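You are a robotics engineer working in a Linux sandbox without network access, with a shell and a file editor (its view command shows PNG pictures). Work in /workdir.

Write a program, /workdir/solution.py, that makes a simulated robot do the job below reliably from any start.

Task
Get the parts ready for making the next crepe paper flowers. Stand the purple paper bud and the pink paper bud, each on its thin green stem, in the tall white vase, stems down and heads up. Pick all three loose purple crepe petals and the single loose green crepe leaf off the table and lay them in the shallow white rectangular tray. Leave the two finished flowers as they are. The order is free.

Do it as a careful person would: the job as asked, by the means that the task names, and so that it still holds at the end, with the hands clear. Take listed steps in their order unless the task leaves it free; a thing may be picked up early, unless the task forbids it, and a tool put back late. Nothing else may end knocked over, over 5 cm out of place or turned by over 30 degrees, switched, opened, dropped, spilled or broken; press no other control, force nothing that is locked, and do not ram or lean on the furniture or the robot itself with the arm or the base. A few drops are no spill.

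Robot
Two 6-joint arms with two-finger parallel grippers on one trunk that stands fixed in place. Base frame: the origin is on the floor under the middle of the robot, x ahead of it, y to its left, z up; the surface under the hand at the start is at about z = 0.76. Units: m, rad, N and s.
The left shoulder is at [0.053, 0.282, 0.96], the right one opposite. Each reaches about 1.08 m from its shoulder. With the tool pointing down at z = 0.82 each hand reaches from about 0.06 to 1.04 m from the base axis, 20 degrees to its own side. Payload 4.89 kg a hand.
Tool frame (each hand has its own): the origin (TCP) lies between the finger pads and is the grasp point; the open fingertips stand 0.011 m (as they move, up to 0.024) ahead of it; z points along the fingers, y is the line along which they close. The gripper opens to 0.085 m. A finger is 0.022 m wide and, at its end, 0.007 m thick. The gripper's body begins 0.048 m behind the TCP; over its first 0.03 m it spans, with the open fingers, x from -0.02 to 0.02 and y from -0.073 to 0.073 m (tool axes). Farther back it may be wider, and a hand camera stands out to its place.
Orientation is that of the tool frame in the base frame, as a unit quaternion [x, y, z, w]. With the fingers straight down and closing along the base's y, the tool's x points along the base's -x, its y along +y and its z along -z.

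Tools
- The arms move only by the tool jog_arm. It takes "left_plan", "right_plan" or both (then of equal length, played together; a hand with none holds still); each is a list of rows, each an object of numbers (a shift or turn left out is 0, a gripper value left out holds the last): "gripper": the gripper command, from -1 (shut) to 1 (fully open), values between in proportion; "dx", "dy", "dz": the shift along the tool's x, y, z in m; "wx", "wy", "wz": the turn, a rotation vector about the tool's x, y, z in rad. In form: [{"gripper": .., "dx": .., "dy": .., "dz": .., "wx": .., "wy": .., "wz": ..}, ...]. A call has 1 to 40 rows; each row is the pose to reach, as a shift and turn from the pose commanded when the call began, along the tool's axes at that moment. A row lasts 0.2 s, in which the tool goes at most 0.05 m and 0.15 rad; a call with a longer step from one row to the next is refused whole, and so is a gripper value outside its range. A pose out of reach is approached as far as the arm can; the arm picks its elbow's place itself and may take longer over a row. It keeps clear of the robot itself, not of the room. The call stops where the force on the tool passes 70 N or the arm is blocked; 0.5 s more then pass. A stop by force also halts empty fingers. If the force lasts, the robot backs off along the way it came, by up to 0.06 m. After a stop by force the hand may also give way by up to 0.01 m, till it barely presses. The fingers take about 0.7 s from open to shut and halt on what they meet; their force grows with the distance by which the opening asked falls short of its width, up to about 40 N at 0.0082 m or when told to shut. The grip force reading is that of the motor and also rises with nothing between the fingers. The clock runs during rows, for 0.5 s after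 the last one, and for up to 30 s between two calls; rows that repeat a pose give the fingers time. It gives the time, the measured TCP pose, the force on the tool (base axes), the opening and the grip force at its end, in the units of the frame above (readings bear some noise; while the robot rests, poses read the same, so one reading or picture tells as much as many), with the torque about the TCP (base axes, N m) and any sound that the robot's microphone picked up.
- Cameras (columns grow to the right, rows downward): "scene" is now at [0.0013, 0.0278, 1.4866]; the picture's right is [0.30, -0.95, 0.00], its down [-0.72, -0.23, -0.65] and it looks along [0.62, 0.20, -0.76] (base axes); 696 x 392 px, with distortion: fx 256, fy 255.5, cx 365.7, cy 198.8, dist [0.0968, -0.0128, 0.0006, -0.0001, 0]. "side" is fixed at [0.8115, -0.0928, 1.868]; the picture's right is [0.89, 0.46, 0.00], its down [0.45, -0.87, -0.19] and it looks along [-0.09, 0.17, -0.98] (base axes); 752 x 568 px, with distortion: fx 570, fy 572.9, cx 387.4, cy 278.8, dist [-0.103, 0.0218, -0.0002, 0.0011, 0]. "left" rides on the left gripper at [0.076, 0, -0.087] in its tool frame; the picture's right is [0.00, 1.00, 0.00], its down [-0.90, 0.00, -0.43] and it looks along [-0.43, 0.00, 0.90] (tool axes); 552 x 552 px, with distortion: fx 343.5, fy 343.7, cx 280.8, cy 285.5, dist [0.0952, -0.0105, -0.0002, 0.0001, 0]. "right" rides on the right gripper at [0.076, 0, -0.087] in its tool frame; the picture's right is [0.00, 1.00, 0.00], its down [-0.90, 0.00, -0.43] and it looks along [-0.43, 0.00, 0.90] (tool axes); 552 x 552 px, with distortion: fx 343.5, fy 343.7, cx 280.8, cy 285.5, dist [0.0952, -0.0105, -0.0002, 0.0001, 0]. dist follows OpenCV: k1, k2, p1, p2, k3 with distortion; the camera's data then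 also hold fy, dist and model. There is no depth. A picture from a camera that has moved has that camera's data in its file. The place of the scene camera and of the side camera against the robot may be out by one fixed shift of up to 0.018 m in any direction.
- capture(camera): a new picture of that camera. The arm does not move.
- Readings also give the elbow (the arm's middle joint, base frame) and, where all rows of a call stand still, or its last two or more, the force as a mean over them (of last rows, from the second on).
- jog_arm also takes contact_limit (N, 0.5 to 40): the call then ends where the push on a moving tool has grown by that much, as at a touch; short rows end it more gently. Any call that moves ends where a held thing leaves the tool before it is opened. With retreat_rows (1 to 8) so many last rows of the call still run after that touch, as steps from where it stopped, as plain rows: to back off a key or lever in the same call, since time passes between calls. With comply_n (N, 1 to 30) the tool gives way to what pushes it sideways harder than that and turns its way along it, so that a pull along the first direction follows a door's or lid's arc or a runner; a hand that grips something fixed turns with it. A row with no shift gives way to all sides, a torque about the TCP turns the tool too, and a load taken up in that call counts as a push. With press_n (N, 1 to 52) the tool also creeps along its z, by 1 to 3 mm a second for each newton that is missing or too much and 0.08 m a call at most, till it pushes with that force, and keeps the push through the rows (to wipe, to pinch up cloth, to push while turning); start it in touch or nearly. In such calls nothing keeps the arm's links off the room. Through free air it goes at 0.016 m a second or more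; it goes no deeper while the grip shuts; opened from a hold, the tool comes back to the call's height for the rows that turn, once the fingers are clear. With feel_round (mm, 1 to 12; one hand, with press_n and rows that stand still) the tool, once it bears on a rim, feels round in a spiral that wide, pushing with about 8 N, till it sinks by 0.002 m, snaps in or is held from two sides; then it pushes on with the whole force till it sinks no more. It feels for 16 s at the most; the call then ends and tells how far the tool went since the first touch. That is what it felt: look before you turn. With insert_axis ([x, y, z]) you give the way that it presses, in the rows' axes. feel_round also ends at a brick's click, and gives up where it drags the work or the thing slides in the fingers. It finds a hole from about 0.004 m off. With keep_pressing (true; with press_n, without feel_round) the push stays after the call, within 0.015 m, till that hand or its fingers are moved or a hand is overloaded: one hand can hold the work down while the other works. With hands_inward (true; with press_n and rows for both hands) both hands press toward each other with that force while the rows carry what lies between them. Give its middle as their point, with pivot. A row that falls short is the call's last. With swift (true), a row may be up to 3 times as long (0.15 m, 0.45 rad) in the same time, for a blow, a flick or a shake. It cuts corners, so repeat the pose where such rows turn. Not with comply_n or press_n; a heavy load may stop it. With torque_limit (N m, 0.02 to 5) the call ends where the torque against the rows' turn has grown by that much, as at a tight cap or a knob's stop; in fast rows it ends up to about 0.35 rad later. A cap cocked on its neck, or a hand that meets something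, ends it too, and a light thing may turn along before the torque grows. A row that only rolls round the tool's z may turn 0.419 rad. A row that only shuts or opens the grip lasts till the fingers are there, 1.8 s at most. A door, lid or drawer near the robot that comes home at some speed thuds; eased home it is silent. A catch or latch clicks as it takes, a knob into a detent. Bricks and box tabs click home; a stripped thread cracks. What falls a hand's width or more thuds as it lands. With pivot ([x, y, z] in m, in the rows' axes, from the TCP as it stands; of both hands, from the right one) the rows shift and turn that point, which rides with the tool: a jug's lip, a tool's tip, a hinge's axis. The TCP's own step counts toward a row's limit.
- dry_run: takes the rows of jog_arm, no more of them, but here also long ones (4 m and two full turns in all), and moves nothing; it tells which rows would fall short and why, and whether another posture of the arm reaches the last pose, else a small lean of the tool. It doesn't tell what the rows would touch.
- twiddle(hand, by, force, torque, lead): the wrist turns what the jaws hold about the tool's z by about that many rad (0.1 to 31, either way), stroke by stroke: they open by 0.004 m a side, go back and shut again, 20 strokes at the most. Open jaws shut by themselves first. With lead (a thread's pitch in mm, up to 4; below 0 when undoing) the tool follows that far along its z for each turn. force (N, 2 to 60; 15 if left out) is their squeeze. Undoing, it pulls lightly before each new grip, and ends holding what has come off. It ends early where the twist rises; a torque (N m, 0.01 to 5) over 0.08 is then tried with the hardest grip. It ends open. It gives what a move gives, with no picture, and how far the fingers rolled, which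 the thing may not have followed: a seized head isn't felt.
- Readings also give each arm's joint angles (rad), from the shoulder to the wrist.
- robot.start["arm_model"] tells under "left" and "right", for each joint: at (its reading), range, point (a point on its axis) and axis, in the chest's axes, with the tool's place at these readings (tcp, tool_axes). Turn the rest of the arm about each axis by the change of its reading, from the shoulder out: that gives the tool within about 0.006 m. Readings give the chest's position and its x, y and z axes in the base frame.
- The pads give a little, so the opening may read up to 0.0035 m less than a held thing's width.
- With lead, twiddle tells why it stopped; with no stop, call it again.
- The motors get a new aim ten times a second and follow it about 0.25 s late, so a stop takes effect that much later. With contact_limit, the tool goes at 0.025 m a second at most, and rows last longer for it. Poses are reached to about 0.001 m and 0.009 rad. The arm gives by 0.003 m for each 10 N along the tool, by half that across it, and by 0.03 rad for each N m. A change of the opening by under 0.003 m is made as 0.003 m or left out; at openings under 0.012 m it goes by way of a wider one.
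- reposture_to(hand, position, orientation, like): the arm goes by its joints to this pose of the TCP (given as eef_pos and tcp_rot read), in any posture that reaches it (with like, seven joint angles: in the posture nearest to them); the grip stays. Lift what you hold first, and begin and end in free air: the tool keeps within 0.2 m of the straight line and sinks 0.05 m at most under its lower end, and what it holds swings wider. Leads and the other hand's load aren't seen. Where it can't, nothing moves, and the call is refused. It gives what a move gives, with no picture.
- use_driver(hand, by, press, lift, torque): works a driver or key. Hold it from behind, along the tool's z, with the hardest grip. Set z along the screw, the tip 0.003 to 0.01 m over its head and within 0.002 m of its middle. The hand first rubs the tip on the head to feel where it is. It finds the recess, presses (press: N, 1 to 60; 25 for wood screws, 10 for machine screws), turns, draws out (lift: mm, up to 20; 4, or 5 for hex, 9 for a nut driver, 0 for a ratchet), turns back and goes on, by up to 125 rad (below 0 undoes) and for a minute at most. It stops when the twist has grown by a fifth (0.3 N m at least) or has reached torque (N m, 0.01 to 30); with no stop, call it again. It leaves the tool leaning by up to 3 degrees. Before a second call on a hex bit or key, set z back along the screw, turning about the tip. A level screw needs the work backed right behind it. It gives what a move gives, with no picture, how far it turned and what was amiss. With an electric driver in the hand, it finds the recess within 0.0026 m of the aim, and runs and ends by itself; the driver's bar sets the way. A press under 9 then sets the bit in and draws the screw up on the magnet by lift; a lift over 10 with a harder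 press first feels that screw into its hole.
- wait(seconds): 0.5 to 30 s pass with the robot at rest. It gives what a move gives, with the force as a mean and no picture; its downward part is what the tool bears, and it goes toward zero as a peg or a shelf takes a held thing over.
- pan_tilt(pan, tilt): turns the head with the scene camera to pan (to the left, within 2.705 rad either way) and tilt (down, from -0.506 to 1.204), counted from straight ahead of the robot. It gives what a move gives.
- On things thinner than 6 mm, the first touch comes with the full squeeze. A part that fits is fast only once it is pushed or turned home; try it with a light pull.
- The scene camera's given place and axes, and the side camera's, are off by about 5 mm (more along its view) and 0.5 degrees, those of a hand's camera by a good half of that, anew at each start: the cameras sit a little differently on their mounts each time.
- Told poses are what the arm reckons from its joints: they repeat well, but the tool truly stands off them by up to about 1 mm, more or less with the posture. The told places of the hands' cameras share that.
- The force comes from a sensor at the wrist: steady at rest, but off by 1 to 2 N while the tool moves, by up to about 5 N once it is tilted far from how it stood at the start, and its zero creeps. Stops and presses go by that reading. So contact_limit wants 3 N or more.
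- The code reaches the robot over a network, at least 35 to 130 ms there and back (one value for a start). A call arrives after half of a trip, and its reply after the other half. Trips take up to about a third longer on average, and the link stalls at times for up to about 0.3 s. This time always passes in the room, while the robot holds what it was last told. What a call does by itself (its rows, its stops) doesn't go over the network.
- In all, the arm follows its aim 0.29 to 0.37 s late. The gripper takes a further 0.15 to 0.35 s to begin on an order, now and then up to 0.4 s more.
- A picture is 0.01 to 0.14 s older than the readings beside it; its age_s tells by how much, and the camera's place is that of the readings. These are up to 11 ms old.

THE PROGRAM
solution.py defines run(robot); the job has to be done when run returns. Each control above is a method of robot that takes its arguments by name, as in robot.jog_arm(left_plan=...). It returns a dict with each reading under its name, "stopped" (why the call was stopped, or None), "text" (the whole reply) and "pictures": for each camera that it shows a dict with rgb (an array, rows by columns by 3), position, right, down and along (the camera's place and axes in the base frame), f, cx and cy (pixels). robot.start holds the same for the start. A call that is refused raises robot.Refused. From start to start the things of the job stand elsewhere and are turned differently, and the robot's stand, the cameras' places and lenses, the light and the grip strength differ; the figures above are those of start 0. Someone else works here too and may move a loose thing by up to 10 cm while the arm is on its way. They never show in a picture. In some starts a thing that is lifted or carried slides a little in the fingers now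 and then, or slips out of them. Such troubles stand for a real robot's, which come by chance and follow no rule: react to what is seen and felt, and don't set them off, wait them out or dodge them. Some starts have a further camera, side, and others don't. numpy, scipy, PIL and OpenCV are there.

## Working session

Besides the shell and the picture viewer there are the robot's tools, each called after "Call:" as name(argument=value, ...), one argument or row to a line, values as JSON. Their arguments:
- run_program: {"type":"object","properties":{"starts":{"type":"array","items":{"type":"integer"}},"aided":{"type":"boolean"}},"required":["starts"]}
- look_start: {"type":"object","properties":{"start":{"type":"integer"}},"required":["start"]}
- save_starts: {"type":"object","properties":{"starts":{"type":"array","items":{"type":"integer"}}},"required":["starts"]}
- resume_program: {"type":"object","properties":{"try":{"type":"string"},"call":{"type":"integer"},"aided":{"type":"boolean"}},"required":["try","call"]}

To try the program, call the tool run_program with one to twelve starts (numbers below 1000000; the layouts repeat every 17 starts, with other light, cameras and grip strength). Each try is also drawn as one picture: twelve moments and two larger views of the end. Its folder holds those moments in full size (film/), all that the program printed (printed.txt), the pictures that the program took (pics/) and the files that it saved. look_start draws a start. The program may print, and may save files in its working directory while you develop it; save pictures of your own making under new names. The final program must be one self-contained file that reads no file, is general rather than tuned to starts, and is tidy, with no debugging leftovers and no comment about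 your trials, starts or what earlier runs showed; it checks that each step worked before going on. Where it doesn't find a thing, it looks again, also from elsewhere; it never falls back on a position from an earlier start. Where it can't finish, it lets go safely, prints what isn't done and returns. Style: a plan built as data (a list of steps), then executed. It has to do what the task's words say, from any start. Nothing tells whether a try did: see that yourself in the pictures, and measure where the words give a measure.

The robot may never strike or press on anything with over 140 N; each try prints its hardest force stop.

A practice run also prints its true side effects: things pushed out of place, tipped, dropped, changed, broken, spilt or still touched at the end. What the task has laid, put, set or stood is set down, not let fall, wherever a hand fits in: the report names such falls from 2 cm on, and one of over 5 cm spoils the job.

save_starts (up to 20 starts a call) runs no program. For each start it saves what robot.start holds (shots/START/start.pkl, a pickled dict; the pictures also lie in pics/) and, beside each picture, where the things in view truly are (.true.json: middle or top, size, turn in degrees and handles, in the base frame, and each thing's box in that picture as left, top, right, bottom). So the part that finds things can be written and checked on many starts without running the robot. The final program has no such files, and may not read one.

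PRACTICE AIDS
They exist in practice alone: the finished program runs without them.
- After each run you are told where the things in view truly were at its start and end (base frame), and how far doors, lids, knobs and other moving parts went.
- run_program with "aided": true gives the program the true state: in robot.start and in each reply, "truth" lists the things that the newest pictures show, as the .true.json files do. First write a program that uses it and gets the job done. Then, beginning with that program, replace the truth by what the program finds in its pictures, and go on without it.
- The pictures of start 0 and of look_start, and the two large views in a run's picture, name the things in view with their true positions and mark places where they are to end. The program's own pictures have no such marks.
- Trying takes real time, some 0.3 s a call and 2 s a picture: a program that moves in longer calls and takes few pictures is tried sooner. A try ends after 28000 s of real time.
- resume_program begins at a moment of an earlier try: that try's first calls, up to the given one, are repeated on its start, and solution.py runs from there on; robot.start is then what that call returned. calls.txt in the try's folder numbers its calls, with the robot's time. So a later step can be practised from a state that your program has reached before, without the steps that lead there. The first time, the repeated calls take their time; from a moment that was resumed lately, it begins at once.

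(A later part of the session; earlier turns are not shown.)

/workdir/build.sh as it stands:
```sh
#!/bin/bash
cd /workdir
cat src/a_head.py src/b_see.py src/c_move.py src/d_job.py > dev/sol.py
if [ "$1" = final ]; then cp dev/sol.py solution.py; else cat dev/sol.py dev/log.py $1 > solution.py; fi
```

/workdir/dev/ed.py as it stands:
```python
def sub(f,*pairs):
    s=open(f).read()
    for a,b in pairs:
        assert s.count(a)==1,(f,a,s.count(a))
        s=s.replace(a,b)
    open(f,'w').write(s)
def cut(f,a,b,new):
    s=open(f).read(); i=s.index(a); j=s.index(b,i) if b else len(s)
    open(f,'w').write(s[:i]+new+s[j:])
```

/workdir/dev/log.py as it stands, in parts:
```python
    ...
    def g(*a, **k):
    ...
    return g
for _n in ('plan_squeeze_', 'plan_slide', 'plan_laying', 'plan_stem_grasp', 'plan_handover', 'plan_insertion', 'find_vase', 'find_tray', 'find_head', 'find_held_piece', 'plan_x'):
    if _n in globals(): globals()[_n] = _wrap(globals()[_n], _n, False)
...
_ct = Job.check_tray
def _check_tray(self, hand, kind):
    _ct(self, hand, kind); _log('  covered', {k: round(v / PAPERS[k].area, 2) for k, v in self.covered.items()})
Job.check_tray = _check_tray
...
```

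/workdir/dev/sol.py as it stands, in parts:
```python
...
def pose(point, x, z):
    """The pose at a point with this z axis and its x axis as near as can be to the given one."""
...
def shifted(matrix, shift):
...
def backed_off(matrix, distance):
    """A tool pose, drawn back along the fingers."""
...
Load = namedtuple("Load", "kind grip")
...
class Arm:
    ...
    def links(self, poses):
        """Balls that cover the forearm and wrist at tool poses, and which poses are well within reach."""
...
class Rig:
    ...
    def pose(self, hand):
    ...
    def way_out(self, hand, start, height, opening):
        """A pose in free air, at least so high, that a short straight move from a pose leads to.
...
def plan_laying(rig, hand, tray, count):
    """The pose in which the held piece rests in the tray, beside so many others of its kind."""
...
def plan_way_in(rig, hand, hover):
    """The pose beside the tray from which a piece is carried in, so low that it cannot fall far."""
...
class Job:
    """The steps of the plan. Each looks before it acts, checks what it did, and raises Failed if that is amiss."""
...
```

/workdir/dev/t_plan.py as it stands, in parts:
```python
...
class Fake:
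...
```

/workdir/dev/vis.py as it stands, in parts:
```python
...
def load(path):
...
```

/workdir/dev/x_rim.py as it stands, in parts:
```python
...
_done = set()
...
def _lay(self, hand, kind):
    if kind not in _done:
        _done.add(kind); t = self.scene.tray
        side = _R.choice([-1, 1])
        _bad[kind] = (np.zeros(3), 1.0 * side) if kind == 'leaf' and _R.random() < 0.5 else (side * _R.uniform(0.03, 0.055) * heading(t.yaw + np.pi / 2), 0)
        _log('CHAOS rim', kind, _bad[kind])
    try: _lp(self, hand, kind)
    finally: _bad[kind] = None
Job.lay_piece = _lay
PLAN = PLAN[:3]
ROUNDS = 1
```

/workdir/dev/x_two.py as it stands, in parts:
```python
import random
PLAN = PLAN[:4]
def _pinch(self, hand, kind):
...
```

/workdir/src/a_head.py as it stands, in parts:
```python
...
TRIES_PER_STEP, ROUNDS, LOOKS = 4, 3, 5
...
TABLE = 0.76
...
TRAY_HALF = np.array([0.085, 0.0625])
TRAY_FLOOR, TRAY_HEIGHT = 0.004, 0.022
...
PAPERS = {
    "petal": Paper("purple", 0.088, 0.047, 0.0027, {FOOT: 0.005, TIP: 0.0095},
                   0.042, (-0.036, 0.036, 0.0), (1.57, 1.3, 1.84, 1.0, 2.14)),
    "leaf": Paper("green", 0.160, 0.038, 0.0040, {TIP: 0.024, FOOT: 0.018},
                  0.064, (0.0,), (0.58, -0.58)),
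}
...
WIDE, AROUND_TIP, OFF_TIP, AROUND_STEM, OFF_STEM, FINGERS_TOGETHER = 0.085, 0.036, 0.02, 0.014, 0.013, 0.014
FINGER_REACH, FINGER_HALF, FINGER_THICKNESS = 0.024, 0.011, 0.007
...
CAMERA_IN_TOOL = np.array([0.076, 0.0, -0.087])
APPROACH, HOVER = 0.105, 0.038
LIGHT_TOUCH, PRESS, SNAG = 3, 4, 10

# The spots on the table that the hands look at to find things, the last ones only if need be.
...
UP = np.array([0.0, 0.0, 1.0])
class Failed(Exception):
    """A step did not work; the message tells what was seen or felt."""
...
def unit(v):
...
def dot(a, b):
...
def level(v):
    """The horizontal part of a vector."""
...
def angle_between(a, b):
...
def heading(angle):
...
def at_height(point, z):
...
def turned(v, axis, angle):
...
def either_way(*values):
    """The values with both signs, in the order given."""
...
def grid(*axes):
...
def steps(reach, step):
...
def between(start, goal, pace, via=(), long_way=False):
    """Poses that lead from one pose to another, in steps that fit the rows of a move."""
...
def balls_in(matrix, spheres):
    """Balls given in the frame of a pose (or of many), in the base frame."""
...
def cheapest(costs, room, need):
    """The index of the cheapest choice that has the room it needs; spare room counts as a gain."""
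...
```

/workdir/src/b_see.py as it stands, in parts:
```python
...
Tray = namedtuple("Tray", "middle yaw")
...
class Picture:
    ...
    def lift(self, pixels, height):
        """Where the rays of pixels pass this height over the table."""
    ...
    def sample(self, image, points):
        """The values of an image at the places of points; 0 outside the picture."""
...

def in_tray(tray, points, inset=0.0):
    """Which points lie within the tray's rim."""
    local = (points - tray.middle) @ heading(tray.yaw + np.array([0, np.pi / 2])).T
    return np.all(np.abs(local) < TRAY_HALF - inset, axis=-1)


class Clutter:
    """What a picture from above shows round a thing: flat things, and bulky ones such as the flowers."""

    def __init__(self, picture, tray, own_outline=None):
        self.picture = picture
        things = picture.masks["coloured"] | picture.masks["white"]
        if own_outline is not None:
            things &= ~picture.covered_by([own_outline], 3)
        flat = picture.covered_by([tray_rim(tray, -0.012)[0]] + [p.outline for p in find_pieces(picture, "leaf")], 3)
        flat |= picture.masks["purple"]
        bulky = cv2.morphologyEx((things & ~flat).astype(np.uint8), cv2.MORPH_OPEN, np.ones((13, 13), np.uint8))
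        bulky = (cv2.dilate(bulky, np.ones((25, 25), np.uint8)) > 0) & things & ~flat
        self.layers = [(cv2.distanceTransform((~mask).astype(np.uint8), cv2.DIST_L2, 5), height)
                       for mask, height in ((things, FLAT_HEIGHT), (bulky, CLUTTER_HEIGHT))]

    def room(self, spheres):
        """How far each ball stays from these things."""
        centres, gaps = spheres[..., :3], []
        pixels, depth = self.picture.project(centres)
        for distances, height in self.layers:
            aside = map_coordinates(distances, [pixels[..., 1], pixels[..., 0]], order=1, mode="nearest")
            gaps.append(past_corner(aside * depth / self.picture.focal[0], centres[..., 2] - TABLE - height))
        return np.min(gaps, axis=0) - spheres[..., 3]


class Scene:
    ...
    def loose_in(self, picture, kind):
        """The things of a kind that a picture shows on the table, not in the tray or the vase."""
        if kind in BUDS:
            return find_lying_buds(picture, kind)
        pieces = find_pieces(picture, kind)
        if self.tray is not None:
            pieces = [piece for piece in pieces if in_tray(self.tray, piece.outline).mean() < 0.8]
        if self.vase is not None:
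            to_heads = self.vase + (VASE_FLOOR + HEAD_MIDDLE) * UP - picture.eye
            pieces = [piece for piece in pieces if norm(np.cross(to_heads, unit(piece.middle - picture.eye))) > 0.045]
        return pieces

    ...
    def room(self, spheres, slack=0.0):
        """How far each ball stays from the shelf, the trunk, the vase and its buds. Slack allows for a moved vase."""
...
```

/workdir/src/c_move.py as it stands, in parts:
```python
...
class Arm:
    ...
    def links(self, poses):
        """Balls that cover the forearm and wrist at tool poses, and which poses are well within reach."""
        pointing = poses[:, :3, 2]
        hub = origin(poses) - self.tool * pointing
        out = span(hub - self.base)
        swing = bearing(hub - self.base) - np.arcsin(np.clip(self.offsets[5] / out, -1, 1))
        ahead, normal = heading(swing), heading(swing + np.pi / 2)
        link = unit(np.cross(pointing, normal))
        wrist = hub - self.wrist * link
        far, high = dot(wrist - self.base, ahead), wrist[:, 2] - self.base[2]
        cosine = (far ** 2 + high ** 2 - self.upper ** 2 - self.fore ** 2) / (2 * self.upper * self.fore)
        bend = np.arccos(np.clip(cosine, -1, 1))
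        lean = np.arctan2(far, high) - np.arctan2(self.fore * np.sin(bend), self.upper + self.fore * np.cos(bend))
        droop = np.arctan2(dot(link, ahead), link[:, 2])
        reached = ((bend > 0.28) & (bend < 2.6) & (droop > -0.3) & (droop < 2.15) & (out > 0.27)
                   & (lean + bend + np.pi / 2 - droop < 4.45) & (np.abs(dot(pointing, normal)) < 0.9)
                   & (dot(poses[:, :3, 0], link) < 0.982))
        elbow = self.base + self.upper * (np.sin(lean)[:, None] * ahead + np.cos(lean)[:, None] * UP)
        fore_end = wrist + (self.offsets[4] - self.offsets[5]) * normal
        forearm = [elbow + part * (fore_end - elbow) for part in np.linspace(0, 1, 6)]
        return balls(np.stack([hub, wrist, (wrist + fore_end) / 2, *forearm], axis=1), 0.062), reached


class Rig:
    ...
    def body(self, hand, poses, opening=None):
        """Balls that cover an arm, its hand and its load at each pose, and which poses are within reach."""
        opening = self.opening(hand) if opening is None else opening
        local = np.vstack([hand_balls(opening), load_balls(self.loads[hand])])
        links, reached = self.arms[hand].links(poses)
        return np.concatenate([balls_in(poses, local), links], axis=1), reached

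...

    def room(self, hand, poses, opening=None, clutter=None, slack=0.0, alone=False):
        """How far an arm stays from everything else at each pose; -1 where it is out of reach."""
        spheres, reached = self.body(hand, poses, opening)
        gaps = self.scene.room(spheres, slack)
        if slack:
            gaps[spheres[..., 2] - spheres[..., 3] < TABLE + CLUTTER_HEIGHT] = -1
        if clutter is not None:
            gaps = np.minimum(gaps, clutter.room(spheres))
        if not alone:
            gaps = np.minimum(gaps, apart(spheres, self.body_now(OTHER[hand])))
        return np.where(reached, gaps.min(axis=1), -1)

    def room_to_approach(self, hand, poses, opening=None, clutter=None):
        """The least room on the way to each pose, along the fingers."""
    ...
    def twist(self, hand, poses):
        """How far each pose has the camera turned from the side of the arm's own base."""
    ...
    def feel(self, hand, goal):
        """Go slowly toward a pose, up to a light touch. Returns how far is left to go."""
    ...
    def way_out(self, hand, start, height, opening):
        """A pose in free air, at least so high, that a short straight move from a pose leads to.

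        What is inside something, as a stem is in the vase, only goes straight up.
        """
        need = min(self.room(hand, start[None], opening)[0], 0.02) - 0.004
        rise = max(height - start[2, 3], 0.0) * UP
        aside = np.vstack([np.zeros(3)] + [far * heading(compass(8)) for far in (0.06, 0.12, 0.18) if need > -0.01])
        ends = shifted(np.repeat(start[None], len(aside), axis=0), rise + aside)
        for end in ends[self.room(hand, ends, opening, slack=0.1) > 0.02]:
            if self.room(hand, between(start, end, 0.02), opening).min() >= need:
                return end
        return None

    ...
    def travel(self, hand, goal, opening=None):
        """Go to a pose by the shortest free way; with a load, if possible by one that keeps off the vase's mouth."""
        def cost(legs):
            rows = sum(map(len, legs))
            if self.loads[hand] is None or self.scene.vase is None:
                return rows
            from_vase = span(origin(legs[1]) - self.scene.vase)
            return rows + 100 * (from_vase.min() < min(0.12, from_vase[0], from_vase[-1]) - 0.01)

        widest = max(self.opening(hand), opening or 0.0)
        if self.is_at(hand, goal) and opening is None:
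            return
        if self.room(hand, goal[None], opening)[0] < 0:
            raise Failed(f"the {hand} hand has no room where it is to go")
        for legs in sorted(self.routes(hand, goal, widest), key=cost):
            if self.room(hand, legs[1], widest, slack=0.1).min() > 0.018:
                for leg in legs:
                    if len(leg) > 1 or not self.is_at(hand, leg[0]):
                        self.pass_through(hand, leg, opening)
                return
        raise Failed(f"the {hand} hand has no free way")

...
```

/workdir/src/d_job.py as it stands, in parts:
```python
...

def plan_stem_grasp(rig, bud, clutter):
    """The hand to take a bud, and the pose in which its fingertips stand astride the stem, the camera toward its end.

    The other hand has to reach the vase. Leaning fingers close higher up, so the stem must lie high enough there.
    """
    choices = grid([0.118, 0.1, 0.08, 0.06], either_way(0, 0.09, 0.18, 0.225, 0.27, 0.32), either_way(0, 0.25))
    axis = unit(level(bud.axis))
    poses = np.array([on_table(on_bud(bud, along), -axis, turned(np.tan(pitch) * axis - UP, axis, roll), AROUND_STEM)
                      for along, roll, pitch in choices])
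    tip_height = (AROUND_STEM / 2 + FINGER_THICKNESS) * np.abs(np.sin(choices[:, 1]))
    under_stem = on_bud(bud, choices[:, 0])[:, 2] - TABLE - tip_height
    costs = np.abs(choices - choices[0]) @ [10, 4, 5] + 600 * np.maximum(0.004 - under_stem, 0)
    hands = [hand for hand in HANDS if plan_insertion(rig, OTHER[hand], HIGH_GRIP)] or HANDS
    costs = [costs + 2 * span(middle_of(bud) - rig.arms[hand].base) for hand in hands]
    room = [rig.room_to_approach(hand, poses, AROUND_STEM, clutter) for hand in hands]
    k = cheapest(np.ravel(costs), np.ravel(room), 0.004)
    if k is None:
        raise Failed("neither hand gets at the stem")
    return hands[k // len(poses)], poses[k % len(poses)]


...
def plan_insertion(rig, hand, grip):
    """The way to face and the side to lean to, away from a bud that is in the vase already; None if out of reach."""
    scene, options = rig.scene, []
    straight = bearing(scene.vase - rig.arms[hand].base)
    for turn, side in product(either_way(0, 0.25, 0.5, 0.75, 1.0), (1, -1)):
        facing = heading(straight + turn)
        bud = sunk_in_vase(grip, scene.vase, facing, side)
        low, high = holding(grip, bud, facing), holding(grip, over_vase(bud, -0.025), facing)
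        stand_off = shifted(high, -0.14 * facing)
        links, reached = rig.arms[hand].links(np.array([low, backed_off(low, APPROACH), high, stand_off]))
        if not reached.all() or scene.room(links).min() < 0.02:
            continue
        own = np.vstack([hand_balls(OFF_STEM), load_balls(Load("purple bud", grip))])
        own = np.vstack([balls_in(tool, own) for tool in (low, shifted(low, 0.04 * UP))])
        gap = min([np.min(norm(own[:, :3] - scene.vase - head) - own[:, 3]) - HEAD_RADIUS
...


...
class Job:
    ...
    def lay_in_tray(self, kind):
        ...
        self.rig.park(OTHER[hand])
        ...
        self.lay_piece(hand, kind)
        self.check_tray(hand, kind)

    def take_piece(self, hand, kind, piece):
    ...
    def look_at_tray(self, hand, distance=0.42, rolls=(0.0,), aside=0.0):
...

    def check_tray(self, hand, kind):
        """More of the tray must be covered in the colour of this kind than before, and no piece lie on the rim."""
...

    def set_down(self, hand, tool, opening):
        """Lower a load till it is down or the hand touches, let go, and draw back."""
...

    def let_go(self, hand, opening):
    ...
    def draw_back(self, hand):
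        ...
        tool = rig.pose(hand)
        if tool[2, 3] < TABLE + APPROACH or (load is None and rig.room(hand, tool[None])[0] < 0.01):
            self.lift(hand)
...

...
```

View /tmp/m.png

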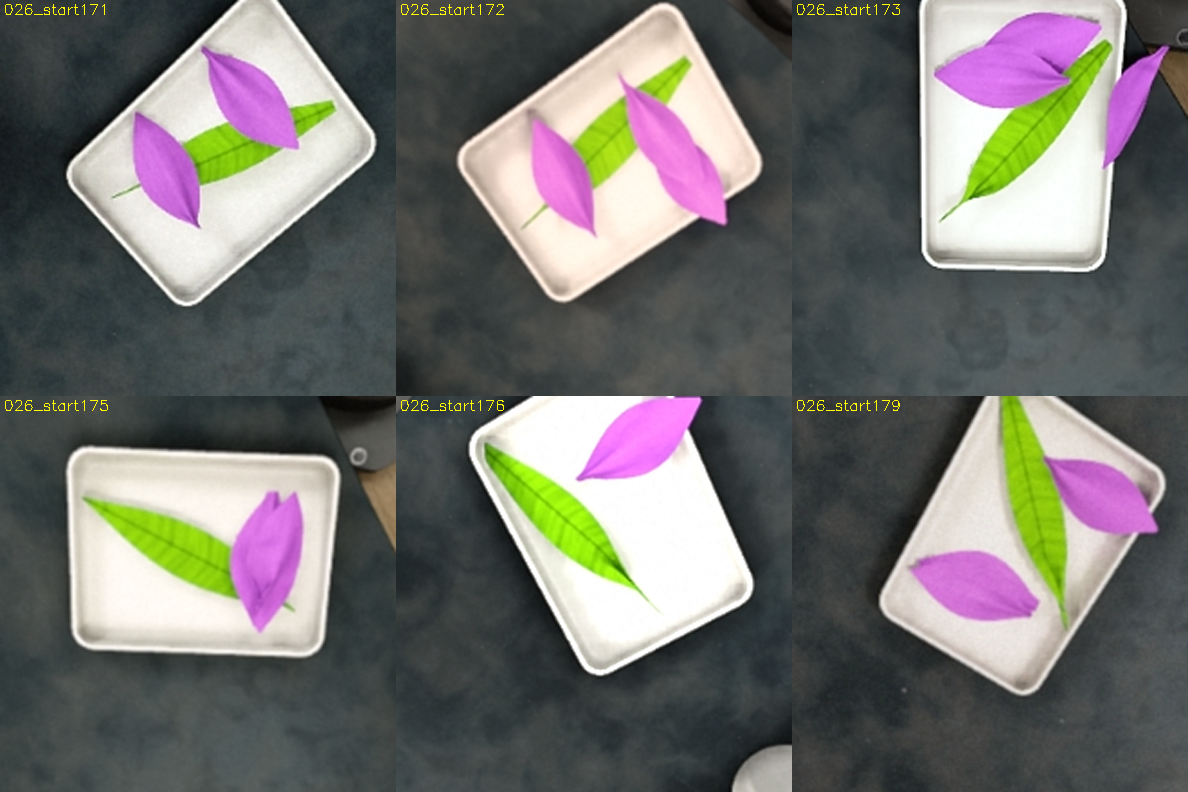

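```bash
cd /workdir; sed -n 1,30p dev/t_plan.py; grep -E "right .* rows" runs/026_start176/log.txt | tail -2; grep find_tray runs/026_start176/log.txt | tail -1
```

```text
import sys,time,pickle; sys.path[:0]=['/workdir/dev']
from data import *; import sol as S
from scipy.spatial.transform import Rotation as R
np.set_printoptions(precision=3,suppress=True,linewidth=200)
class Fake:
    def __init__(s,n):
        s.start=pickle.load(open(f'/workdir/shots/{n}/start.pkl','rb')); s.r={k:v for k,v in s.start.items() if k!='pictures'}; s.t=0
    def jog_arm(s,**k):
        for h in S.HANDS:
            if h+'_plan' in k:
                rows=k[h+'_plan']; l=rows[-1]; A=R.from_quat(s.r[h+'_tcp_rot']); s.t+=0.2*len(rows)+.5
                s.r[h+'_eef_pos']=np.array(s.r[h+'_eef_pos'])+A.apply([l.get(q,0) for q in('dx','dy','dz')]); s.r[h+'_tcp_rot']=(A*R.from_rotvec([l.get(q,0) for q in('wx','wy','wz')])).as_quat()
                if 'gripper' in l: s.r[h+'_finger_gap']=max((l['gripper']+1)/2*.085,.0048)
        return s.r
if __name__=='__main__':
  for n in range(17):
    L=layout(n); f=Fake(n); job=S.Job(f); rig,sc=job.rig,job.scene; rig.reading=f.r; rig.see=lambda h:None
    out=[]
    try:
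        for h,x,y in S.SURVEY: rig.look_down(h,np.array([[x,y,.76]]),.55)
        sc.vase=S.at_height(np.array(L['tall vase'][0]['centre']),.76); T=L['petal tray'][0]; sc.tray=S.Tray(S.at_height(np.array(T['centre']),.76),np.radians(T['yaw']))
        for kind,T in zip(S.BUDS,L['paper bud']):
            ax=S.heading(np.radians(T['yaw']))+0.04*S.UP; bud=S.Bud(np.array(T['centre'])-ax*.1235,ax); t0=f.t
            rig.park('right'); rig.look_down("left",S.outline_of(bud),.38,S.either_way(0,1.2,2.2)); H,tool=S.plan_stem_grasp(rig,bud,None); rig.park(S.OTHER[H])
            rig.travel(H,S.backed_off(tool,S.APPROACH)); rig.set_jaws(H,0); rig.loads[H]=S.Load(kind,S.grip_seen(tool,bud)); out.append(f'{H} z{tool[0,2]:.2f} at{S.held_at(rig.loads[H].grip):.3f}')
            job.measure_grip=lambda h,p:S.bud_in(rig.pose(h),rig.loads[h].grip); job.vase_stays=lambda p:True
            h=job.pass_bud(H); way=S.plan_insertion(rig,h,S.HIGH_GRIP); b=S.sunk_in_vase(S.HIGH_GRIP,sc.vase,*way)
            ok=job.insert_bud(h); out.append(f'{ok} face{np.degrees(S.bearing(way[0])):.0f} end{b.end[2]:.3f} inc{abs(rig.pose(S.OTHER[h])[:3,2]@np.cross(S.UP,way[0])):.2f} t{f.t-t0:.0f} |')
            sc.heads[kind]=S.unit(S.level(b.axis))*.028+.222*S.UP
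    except S.Failed as e: out.append(e)
   #85 right 6 rows  t 139.6 [0.8005, -0.2935, 1.2123] gap 0.0851 F [-0.2, 0.2, 0.5] 
   #87 right 10 rows  t 143.7 [0.4192, -0.4985, 1.2196] gap 0.0851 F [-0.1, -0.2, 0.8] 
  = find_tray Tray(middle=array([ 0.54 , -0.022,  0.76 ]), yaw=np.float64(-0.26415926535897927)) (0.3s)
```

```bash
cd /workdir; cat > /tmp/a.py <<'E'
import sys; sys.path[:0]=['/workdir/dev']
from t_plan import *
f=Fake(6); job=S.Job(f); rig,sc=job.rig,job.scene; rig.reading=f.r
def put(h,P,gap): f.r[h+'_eef_pos']=P[:3,3]; f.r[h+'_tcp_rot']=R.from_matrix(P[:3,:3]).as_quat(); f.r[h+'_finger_gap']=gap
put('left',S.pose([0.666,0.0407,0.9058],[.98,-.18,0],-S.UP),.0016); put('right',S.pose([.42,-.5,1.22],[-1,0,0],-S.UP),.085)
sc.vase=np.array([.77,-.061,.76]); sc.tray=S.Tray(np.array([.54,-.022,.76]),-.264); rig.loads['left']=S.Load('petal',.02)
tool=S.plan_laying(rig,'left',sc.tray,0); g=S.plan_way_in(rig,'left',S.backed_off(tool,S.HOVER)); print(g)
st=rig.pose('left'); print(rig.room('left',st[None]), rig.room('left',g[None]))
for h in (.12,.24,.32,.42,.5): print(h,[None if (e:=rig.way_out('left',p,.76+h,.0016)) is None else e[:3,3] for p in (st,g)])
for dz in np.arange(0,.2,.02):
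    P=S.shifted(st,dz*S.UP)[None]; print(dz, rig.room('left',P), rig.arms['left'].links(P)[1])
E
python /tmp/a.py
```

```text
[[ 0.242  0.97   0.     0.624]
 [ 0.97  -0.242  0.     0.022]
 [ 0.     0.    -1.     0.83 ]
 [ 0.     0.     0.     1.   ]]
[-1.] [0.064]
0.12 [None, array([0.582, 0.064, 0.88 ])]
0.24 [None, array([0.624, 0.022, 1.   ])]
0.32 [None, array([0.624, 0.022, 1.08 ])]
0.42 [None, array([0.624, 0.022, 1.18 ])]
0.5 [None, array([0.624, 0.022, 1.26 ])]
0.0 [-1.] [False]
0.02 [-1.] [False]
0.04 [-1.] [False]
0.06 [-1.] [False]
0.08 [-1.] [False]
0.1 [-1.] [False]
0.12 [-1.] [False]
0.14 [-1.] [False]
0.16 [-1.] [False]
0.18 [-1.] [False]
```

```bash
cd /workdir; python -c "
import pickle; s=pickle.load(open('shots/6/start.pkl','rb')); m=s['arm_model']['left']
for k in m: print(k,m[k])"; grep -n "links(" src/*.py
```

```text
at [0.05166, -0.09844, 0.0, 1.46241, 1.36467, 1.57149, 0.05027]
range [[-2.96706, 2.96706], [-1.65806, 1.95477], [0.0, 0.0], [0.03491, 2.86234], [-1.15192, 4.76475], [-2.96706, 2.96706], [-3.05433, 3.05433]]
point [[0.06, 0.42, 0.0], [0.0529, 0.2822, 0.0], [0.0529, 0.2822, 0.0], [0.0179, 0.4152, 0.4229], [0.4011, 0.3954, 0.5034], [0.3945, 0.2685, 0.5034], [0.4945, 0.2635, 0.4035]]
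axis [[0.0, 0.0, -1.0], [0.0516, 0.9987, 0.0], [0.0, 0.0, 0.0], [0.0516, 0.9987, 0.0], [-0.0516, -0.9987, 0.0], [0.9987, -0.0516, 0.0007], [-0.0007, -0.0006, 1.0]]
slides [False, False, False, False, False, False, False]
tcp [0.4946, 0.2635, 0.2615]
tool_axes [[-1.0, 0.0013, -0.0007], [0.0013, 1.0, 0.0006], [0.0007, 0.0006, -1.0]]
src/c_move.py:43:    def links(self, poses):
src/c_move.py:91:        links, reached = self.arms[hand].links(poses)
src/d_job.py:188:        links, reached = rig.arms[hand].links(np.array([low, backed_off(low, APPROACH), high, stand_off]))
src/d_job.py:463:            if bud.axis[2] > 0.97 and rig.arms[taker].links(take[None])[1][0]:
```

```bash
cd /workdir; grep -n "in_tray(" src/*.py; cat > /tmp/e.py <<'E'
import sys; sys.path.insert(0,'/workdir/dev')
from ed import *
cut('src/b_see.py','def in_tray(','class Clutter','''def beyond_rim(tray, points):
    """How far points lie outside of the tray's rim; below 0 within it."""
    local = (points - tray.middle) @ heading(tray.yaw + np.array([0, np.pi / 2])).T
    return np.max(np.abs(local) - TRAY_HALF, axis=-1)


def mainly_in(tray, outline):
    return np.median(beyond_rim(tray, outline)) < 0


def find_overhang(picture, kind, tray):
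    """The point of the pieces in the tray that juts out farthest over its rim; None if none does."""
    mask = picture.masks[PAPERS[kind].colour] & picture.seen
    outlines = [picture.lift(pixels, TRAY_HEIGHT) for pixels in picture.outlines(mask)]
    points = np.vstack([tray.middle] + [outline for outline in outlines if mainly_in(tray, outline)])
    beyond = beyond_rim(tray, points)
    return points[np.argmax(beyond)] if beyond.max() > 0.004 else None


''')
sub('src/b_see.py',("if in_tray(self.tray, piece.outline).mean() < 0.8]","if not mainly_in(self.tray, piece.outline)]"))
sub('src/c_move.py',
('''and which poses are well within reach."""
        pointing''','''and how far each pose is from the arm's limits."""
        pointing'''),
('''        reached = ((bend > 0.28) & (bend < 2.6) & (droop > -0.3) & (droop < 2.15) & (out > 0.27)
                   & (lean + bend + np.pi / 2 - droop < 4.45) & (np.abs(dot(pointing, normal)) < 0.9)
                   & (dot(poses[:, :3, 0], link) < 0.982))
''','''        to_limits = np.min([bend - 0.2, 2.68 - bend, droop + 0.38, 2.23 - droop, 4 * (out - 0.25),
                            2.96 - lean - bend + droop, 1.2 - np.arcsin(np.abs(dot(pointing, normal)) * 0.9999),
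                            angle_between(poses[:, :3, 0], link) - 0.11], axis=0)
'''),
("0.062), reached\n","0.062), to_limits\n"),
('''and its load at each pose, and which poses are within reach."""''','''and its load at each pose, and how far that is from the arm's limits."""'''),
('''        links, reached = self.arms[hand].links(poses)
        return np.concatenate([balls_in(poses, local), links], axis=1), reached''','''        links, to_limits = self.arms[hand].links(poses)
        return np.concatenate([balls_in(poses, local), links], axis=1), to_limits'''),
("slack=0.0, alone=False):","slack=0.0, alone=False, spare=SPARE_REACH):"),
("        spheres, reached = self.body(","        spheres, to_limits = self.body("),
("np.where(reached, gaps.min(axis=1), -1)\n","""np.where(to_limits > spare, gaps.min(axis=1), -1)

    def room_in_passing(self, hand, poses, opening=None, slack=0.0):
        return self.room(hand, poses, opening, slack=slack, spare=0.0)
"""),
("min(self.room(hand, start[None], opening)[0]","min(self.room_in_passing(hand, start[None], opening)[0]"),
("ends[self.room(hand, ends,","ends[self.room_in_passing(hand, ends,"),
("if self.room(hand, between(start, end","if self.room_in_passing(hand, between(start, end"),
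("if self.room(hand, goal[None]","if self.room_in_passing(hand, goal[None]"),
("if self.room(hand, legs[1]","if self.room_in_passing(hand, legs[1]"),
)
sub('src/a_head.py',("APPROACH, HOVER = 0.105, 0.038\n","APPROACH, HOVER = 0.105, 0.038\nSPARE_REACH = 0.08\n"))
sub('src/d_job.py',
("links, reached = rig.arms","links, to_limits = rig.arms"),("if not reached.all() or","if to_limits.min() < SPARE_REACH or"),
("links(take[None])[1][0]:","links(take[None])[1][0] > 0:"),
("rig.room(hand, tool[None])[0] < 0.01","rig.room_in_passing(hand, tool[None])[0] < 0.01"),
("def plan_stem_grasp(",'''def plan_tucking(rig, hand, tray, tip):
    """Two poses between which the fingertips, just above the rim, push the jutting end of a piece into the tray."""
    inward = unit(level(tray.middle - tip))
    line = at_height(tip, TABLE + TRAY_HEIGHT + FINGER_REACH + 0.0015) + np.outer(np.arange(-0.025, 0.1, 0.002), inward)
    ends = line[[0, np.argmax(beyond_rim(tray, line) < -0.004)]]
    choices = np.array([pose(ends, turned(inward, UP, turn), -UP) for turn in (0, np.pi, *either_way(np.pi / 2))])
    room = np.min([rig.room_to_approach(hand, poses, FINGERS_TOGETHER) for poses in choices.swapaxes(0, 1)], axis=0)
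    k = cheapest(np.array([0, 0, 1, 1]) + 0.1 * rig.twist(hand, choices[:, 0]), room, 0.005)
    return None if k is None else choices[k]


def plan_stem_grasp('''))
cut('src/d_job.py','    def check_tray(','    def set_down(','''    def tuck_in(self, hand, kind):
        """Push in whatever juts out over the rim. Returns the last picture of the tray."""
        rig, picture = self.rig, self.look_at_tray(hand)
        for _ in range(TRIES_PER_STEP):
            tip = find_overhang(picture, kind, self.scene.tray)
            stroke = None if tip is None else plan_tucking(rig, hand, self.scene.tray, tip)
            if stroke is None:
                break
            rig.travel(hand, backed_off(stroke[0], HOVER), FINGERS_TOGETHER)
            if rig.feel(hand, stroke[0]) < 0.003:
                rig.feel(hand, stroke[1])
            self.let_go(hand, OFF_TIP)
            picture = self.look_at_tray(hand)
        return picture

    def check_tray(self, kind, picture):
        """More of the tray must be covered in the colour of this kind than before."""
        paper, tray = PAPERS[kind], self.scene.tray
        floor = tray.middle + grid(steps(0.11, 0.002), steps(0.11, 0.002), [2 * TRAY_FLOOR])
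        covered = picture.sample(picture.masks[paper.colour], floor[beyond_rim(tray, floor) < 0]).sum() * 0.002 ** 2
        if covered < self.covered[kind] + 0.15 * paper.area:
            raise Failed(f"the {kind} is not to be seen in the tray")
        self.covered[kind] = covered
        self.laid[kind] += 1

''')
sub('src/d_job.py',("        self.check_tray(hand, kind)\n","        self.check_tray(kind, self.tuck_in(hand, kind))\n"))
sub('dev/log.py',("'plan_squeeze_'","'plan_tucking', 'find_overhang'"))
E
python /tmp/e.py; ./build.sh dev/x_rim.py; python /tmp/a.py | head -12; python dev/t_plan.py | cut -c1-200
```

```text
src/b_see.py:349:def in_tray(tray, points, inset=0.0):
src/b_see.py:404:            pieces = [piece for piece in pieces if in_tray(self.tray, piece.outline).mean() < 0.8]
src/d_job.py:287:    def lay_in_tray(self, kind):
src/d_job.py:376:        if any(in_tray(tray, piece.outline).mean() > 0.1 for piece in self.scene.loose_in(picture, kind)):
src/d_job.py:379:        covered = picture.sample(picture.masks[paper.colour], floor[in_tray(tray, floor)]).sum() * 0.002 ** 2
[[ 0.242  0.97   0.     0.624]
 [ 0.97  -0.242  0.     0.022]
 [ 0.     0.    -1.     0.83 ]
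 [ 0.     0.     0.     1.   ]]
[-1.] [0.064]
0.12 [array([0.486, 0.041, 0.906]), array([0.582, 0.064, 0.88 ])]
0.24 [array([0.624, 0.083, 1.   ]), array([0.624, 0.022, 1.   ])]
0.32 [array([0.666, 0.041, 1.08 ]), array([0.624, 0.022, 1.08 ])]
0.42 [array([0.666, 0.041, 1.18 ]), array([0.624, 0.022, 1.18 ])]
0.5 [array([0.666, 0.041, 1.26 ]), array([0.624, 0.022, 1.26 ])]
0.0 [-1.] [0.079]
0.02 [-1.] [0.079]
0 left z0.09 at0.118 True face34 end0.774 inc0.81 t46 | left z0.18 at0.118 True face20 end0.774 inc0.82 t48 |
1 right z0.09 at0.118 True face-63 end0.774 inc0.75 t52 | left z0.22 at0.118 True face30 end0.774 inc0.81 t46 |
2 left z0.09 at0.118 True face29 end0.774 inc0.81 t45 | left z0.18 at0.118 True face15 end0.774 inc0.81 t46 |
3 left z0.00 at0.118 True face41 end0.774 inc0.81 t46 | left z0.09 at0.118 True face27 end0.774 inc0.81 t50 |
4 left z0.00 at0.118 True face41 end0.774 inc0.81 t44 | left z0.00 at0.118 True face27 end0.774 inc0.81 t46 |
5 left z0.00 at0.118 True face42 end0.774 inc0.80 t43 | left z0.00 at0.118 True face28 end0.774 inc0.81 t45 |
6 left z0.09 at0.118 True face41 end0.774 inc0.81 t44 | left z0.18 at0.118 True face27 end0.774 inc0.81 t46 |
7 left z0.09 at0.118 True face34 end0.774 inc0.81 t43 | left z0.18 at0.118 True face20 end0.774 inc0.81 t45 |
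8 left z0.00 at0.118 True face39 end0.774 inc0.81 t45 | left z0.00 at0.118 True face24 end0.774 inc0.81 t46 |
9 left z0.00 at0.118 True face28 end0.774 inc0.81 t47 | left z0.00 at0.118 True face14 end0.774 inc0.82 t48 |
10 left z0.00 at0.118 True face22 end0.774 inc0.81 t46 | left z0.00 at0.118 True face8 end0.774 inc0.81 t46 |
11 left z0.09 at0.118 True face34 end0.774 inc0.81 t45 | left z0.18 at0.118 True face19 end0.774 inc0.81 t46 |
12 left z0.00 at0.118 True face38 end0.774 inc0.81 t44 | left z0.09 at0.118 True face23 end0.774 inc0.81 t46 |
13 left z0.00 at0.118 True face80 end0.774 inc0.36 t46 | left z0.00 at0.118 True face80 end0.774 inc0.36 t48 |
14 left z0.00 at0.118 True face46 end0.774 inc0.81 t46 | left z0.09 at0.080 True face32 end0.774 inc0.81 t51 |
15 left z0.09 at0.118 True face41 end0.774 inc0.81 t46 | left z0.09 at0.080 True face26 end0.774 inc0.81 t49 |
16 left z0.09 at0.118 True face31 end0.774 inc0.81 t45 | left z0.18 at0.118 True face17 end0.774 inc0.81 t45 |
```

```bash
cd /workdir; cat > /tmp/e.py <<'E'
import sys; sys.path.insert(0,'/workdir/dev')
from ed import *
sub('src/d_job.py',("def plan_tucking(rig, hand, tray, tip):","def plan_tucking(rig, hand, tray, tip, clutter):"),
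("""    room = np.min([rig.room_to_approach(hand, poses, FINGERS_TOGETHER) for poses in choices.swapaxes(0, 1)], axis=0)
    k = cheapest(np.array([0, 0, 1, 1]) + 0.1 * rig.twist(hand, choices[:, 0]), room, 0.005)
""","""    room = rig.room_to_approach(hand, choices.reshape(-1, 4, 4), FINGERS_TOGETHER, clutter).reshape(-1, 2).min(axis=1)
    k = cheapest(np.array([0, 0, 1, 1]) + 0.1 * rig.twist(hand, choices[:, 0]), room, 0.001)
"""),
("""            tip = find_overhang(picture, kind, self.scene.tray)
            stroke = None if tip is None else plan_tucking(rig, hand, self.scene.tray, tip)
""","""            tray = self.scene.tray
            tip = find_overhang(picture, kind, tray)
            stroke = None if tip is None else plan_tucking(rig, hand, tray, tip, Clutter(picture, tray))
"""))
sub('dev/x_rim.py',("if kind not in _done:\n        _done.add(kind);","if (kind, self.laid[kind]) not in _done:\n        _done.add((kind, self.laid[kind]));"),("PLAN = PLAN[:3]","PLAN = PLAN[:4]"))
sub('dev/log.py',("def _check_tray(self, hand, kind):\n    _ct(self, hand, kind)","def _check_tray(self, *a):\n    _ct(self, *a)"))
E
python /tmp/e.py; ./build.sh dev/x_rim.py; python -c "import solution"; cat dev/trays.py
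```

```text
"""trays.py RUNPREFIX -> montage of the last check_tray picture of each start"""
import sys,glob,re,cv2,numpy as np
sys.path[:0]=['/workdir','/workdir/dev']
import rp
from mont import mont
ims=[]
for d in sorted(glob.glob('/workdir/runs/'+sys.argv[1]+'_*')):
    t=open(d+'/log.txt').read()
    if '>> check_tray' not in t: continue
    t=t[t.rindex('>> check_tray'):]
    c=int(re.search(r'#(\d+) capture',t).group(1)); F=rp.files(d)
    i=cv2.imread(F[c][0])[110:330,170:390]
    i=cv2.resize(i,None,fx=1.8,fy=1.8,interpolation=cv2.INTER_CUBIC)
    cv2.putText(i,d.split('/')[-1],(3,14),0,0.5,(0,255,255),1); ims.append(i)
cv2.imwrite('/tmp/m.png',mont(ims,3 if len(ims)<7 else 4))
```

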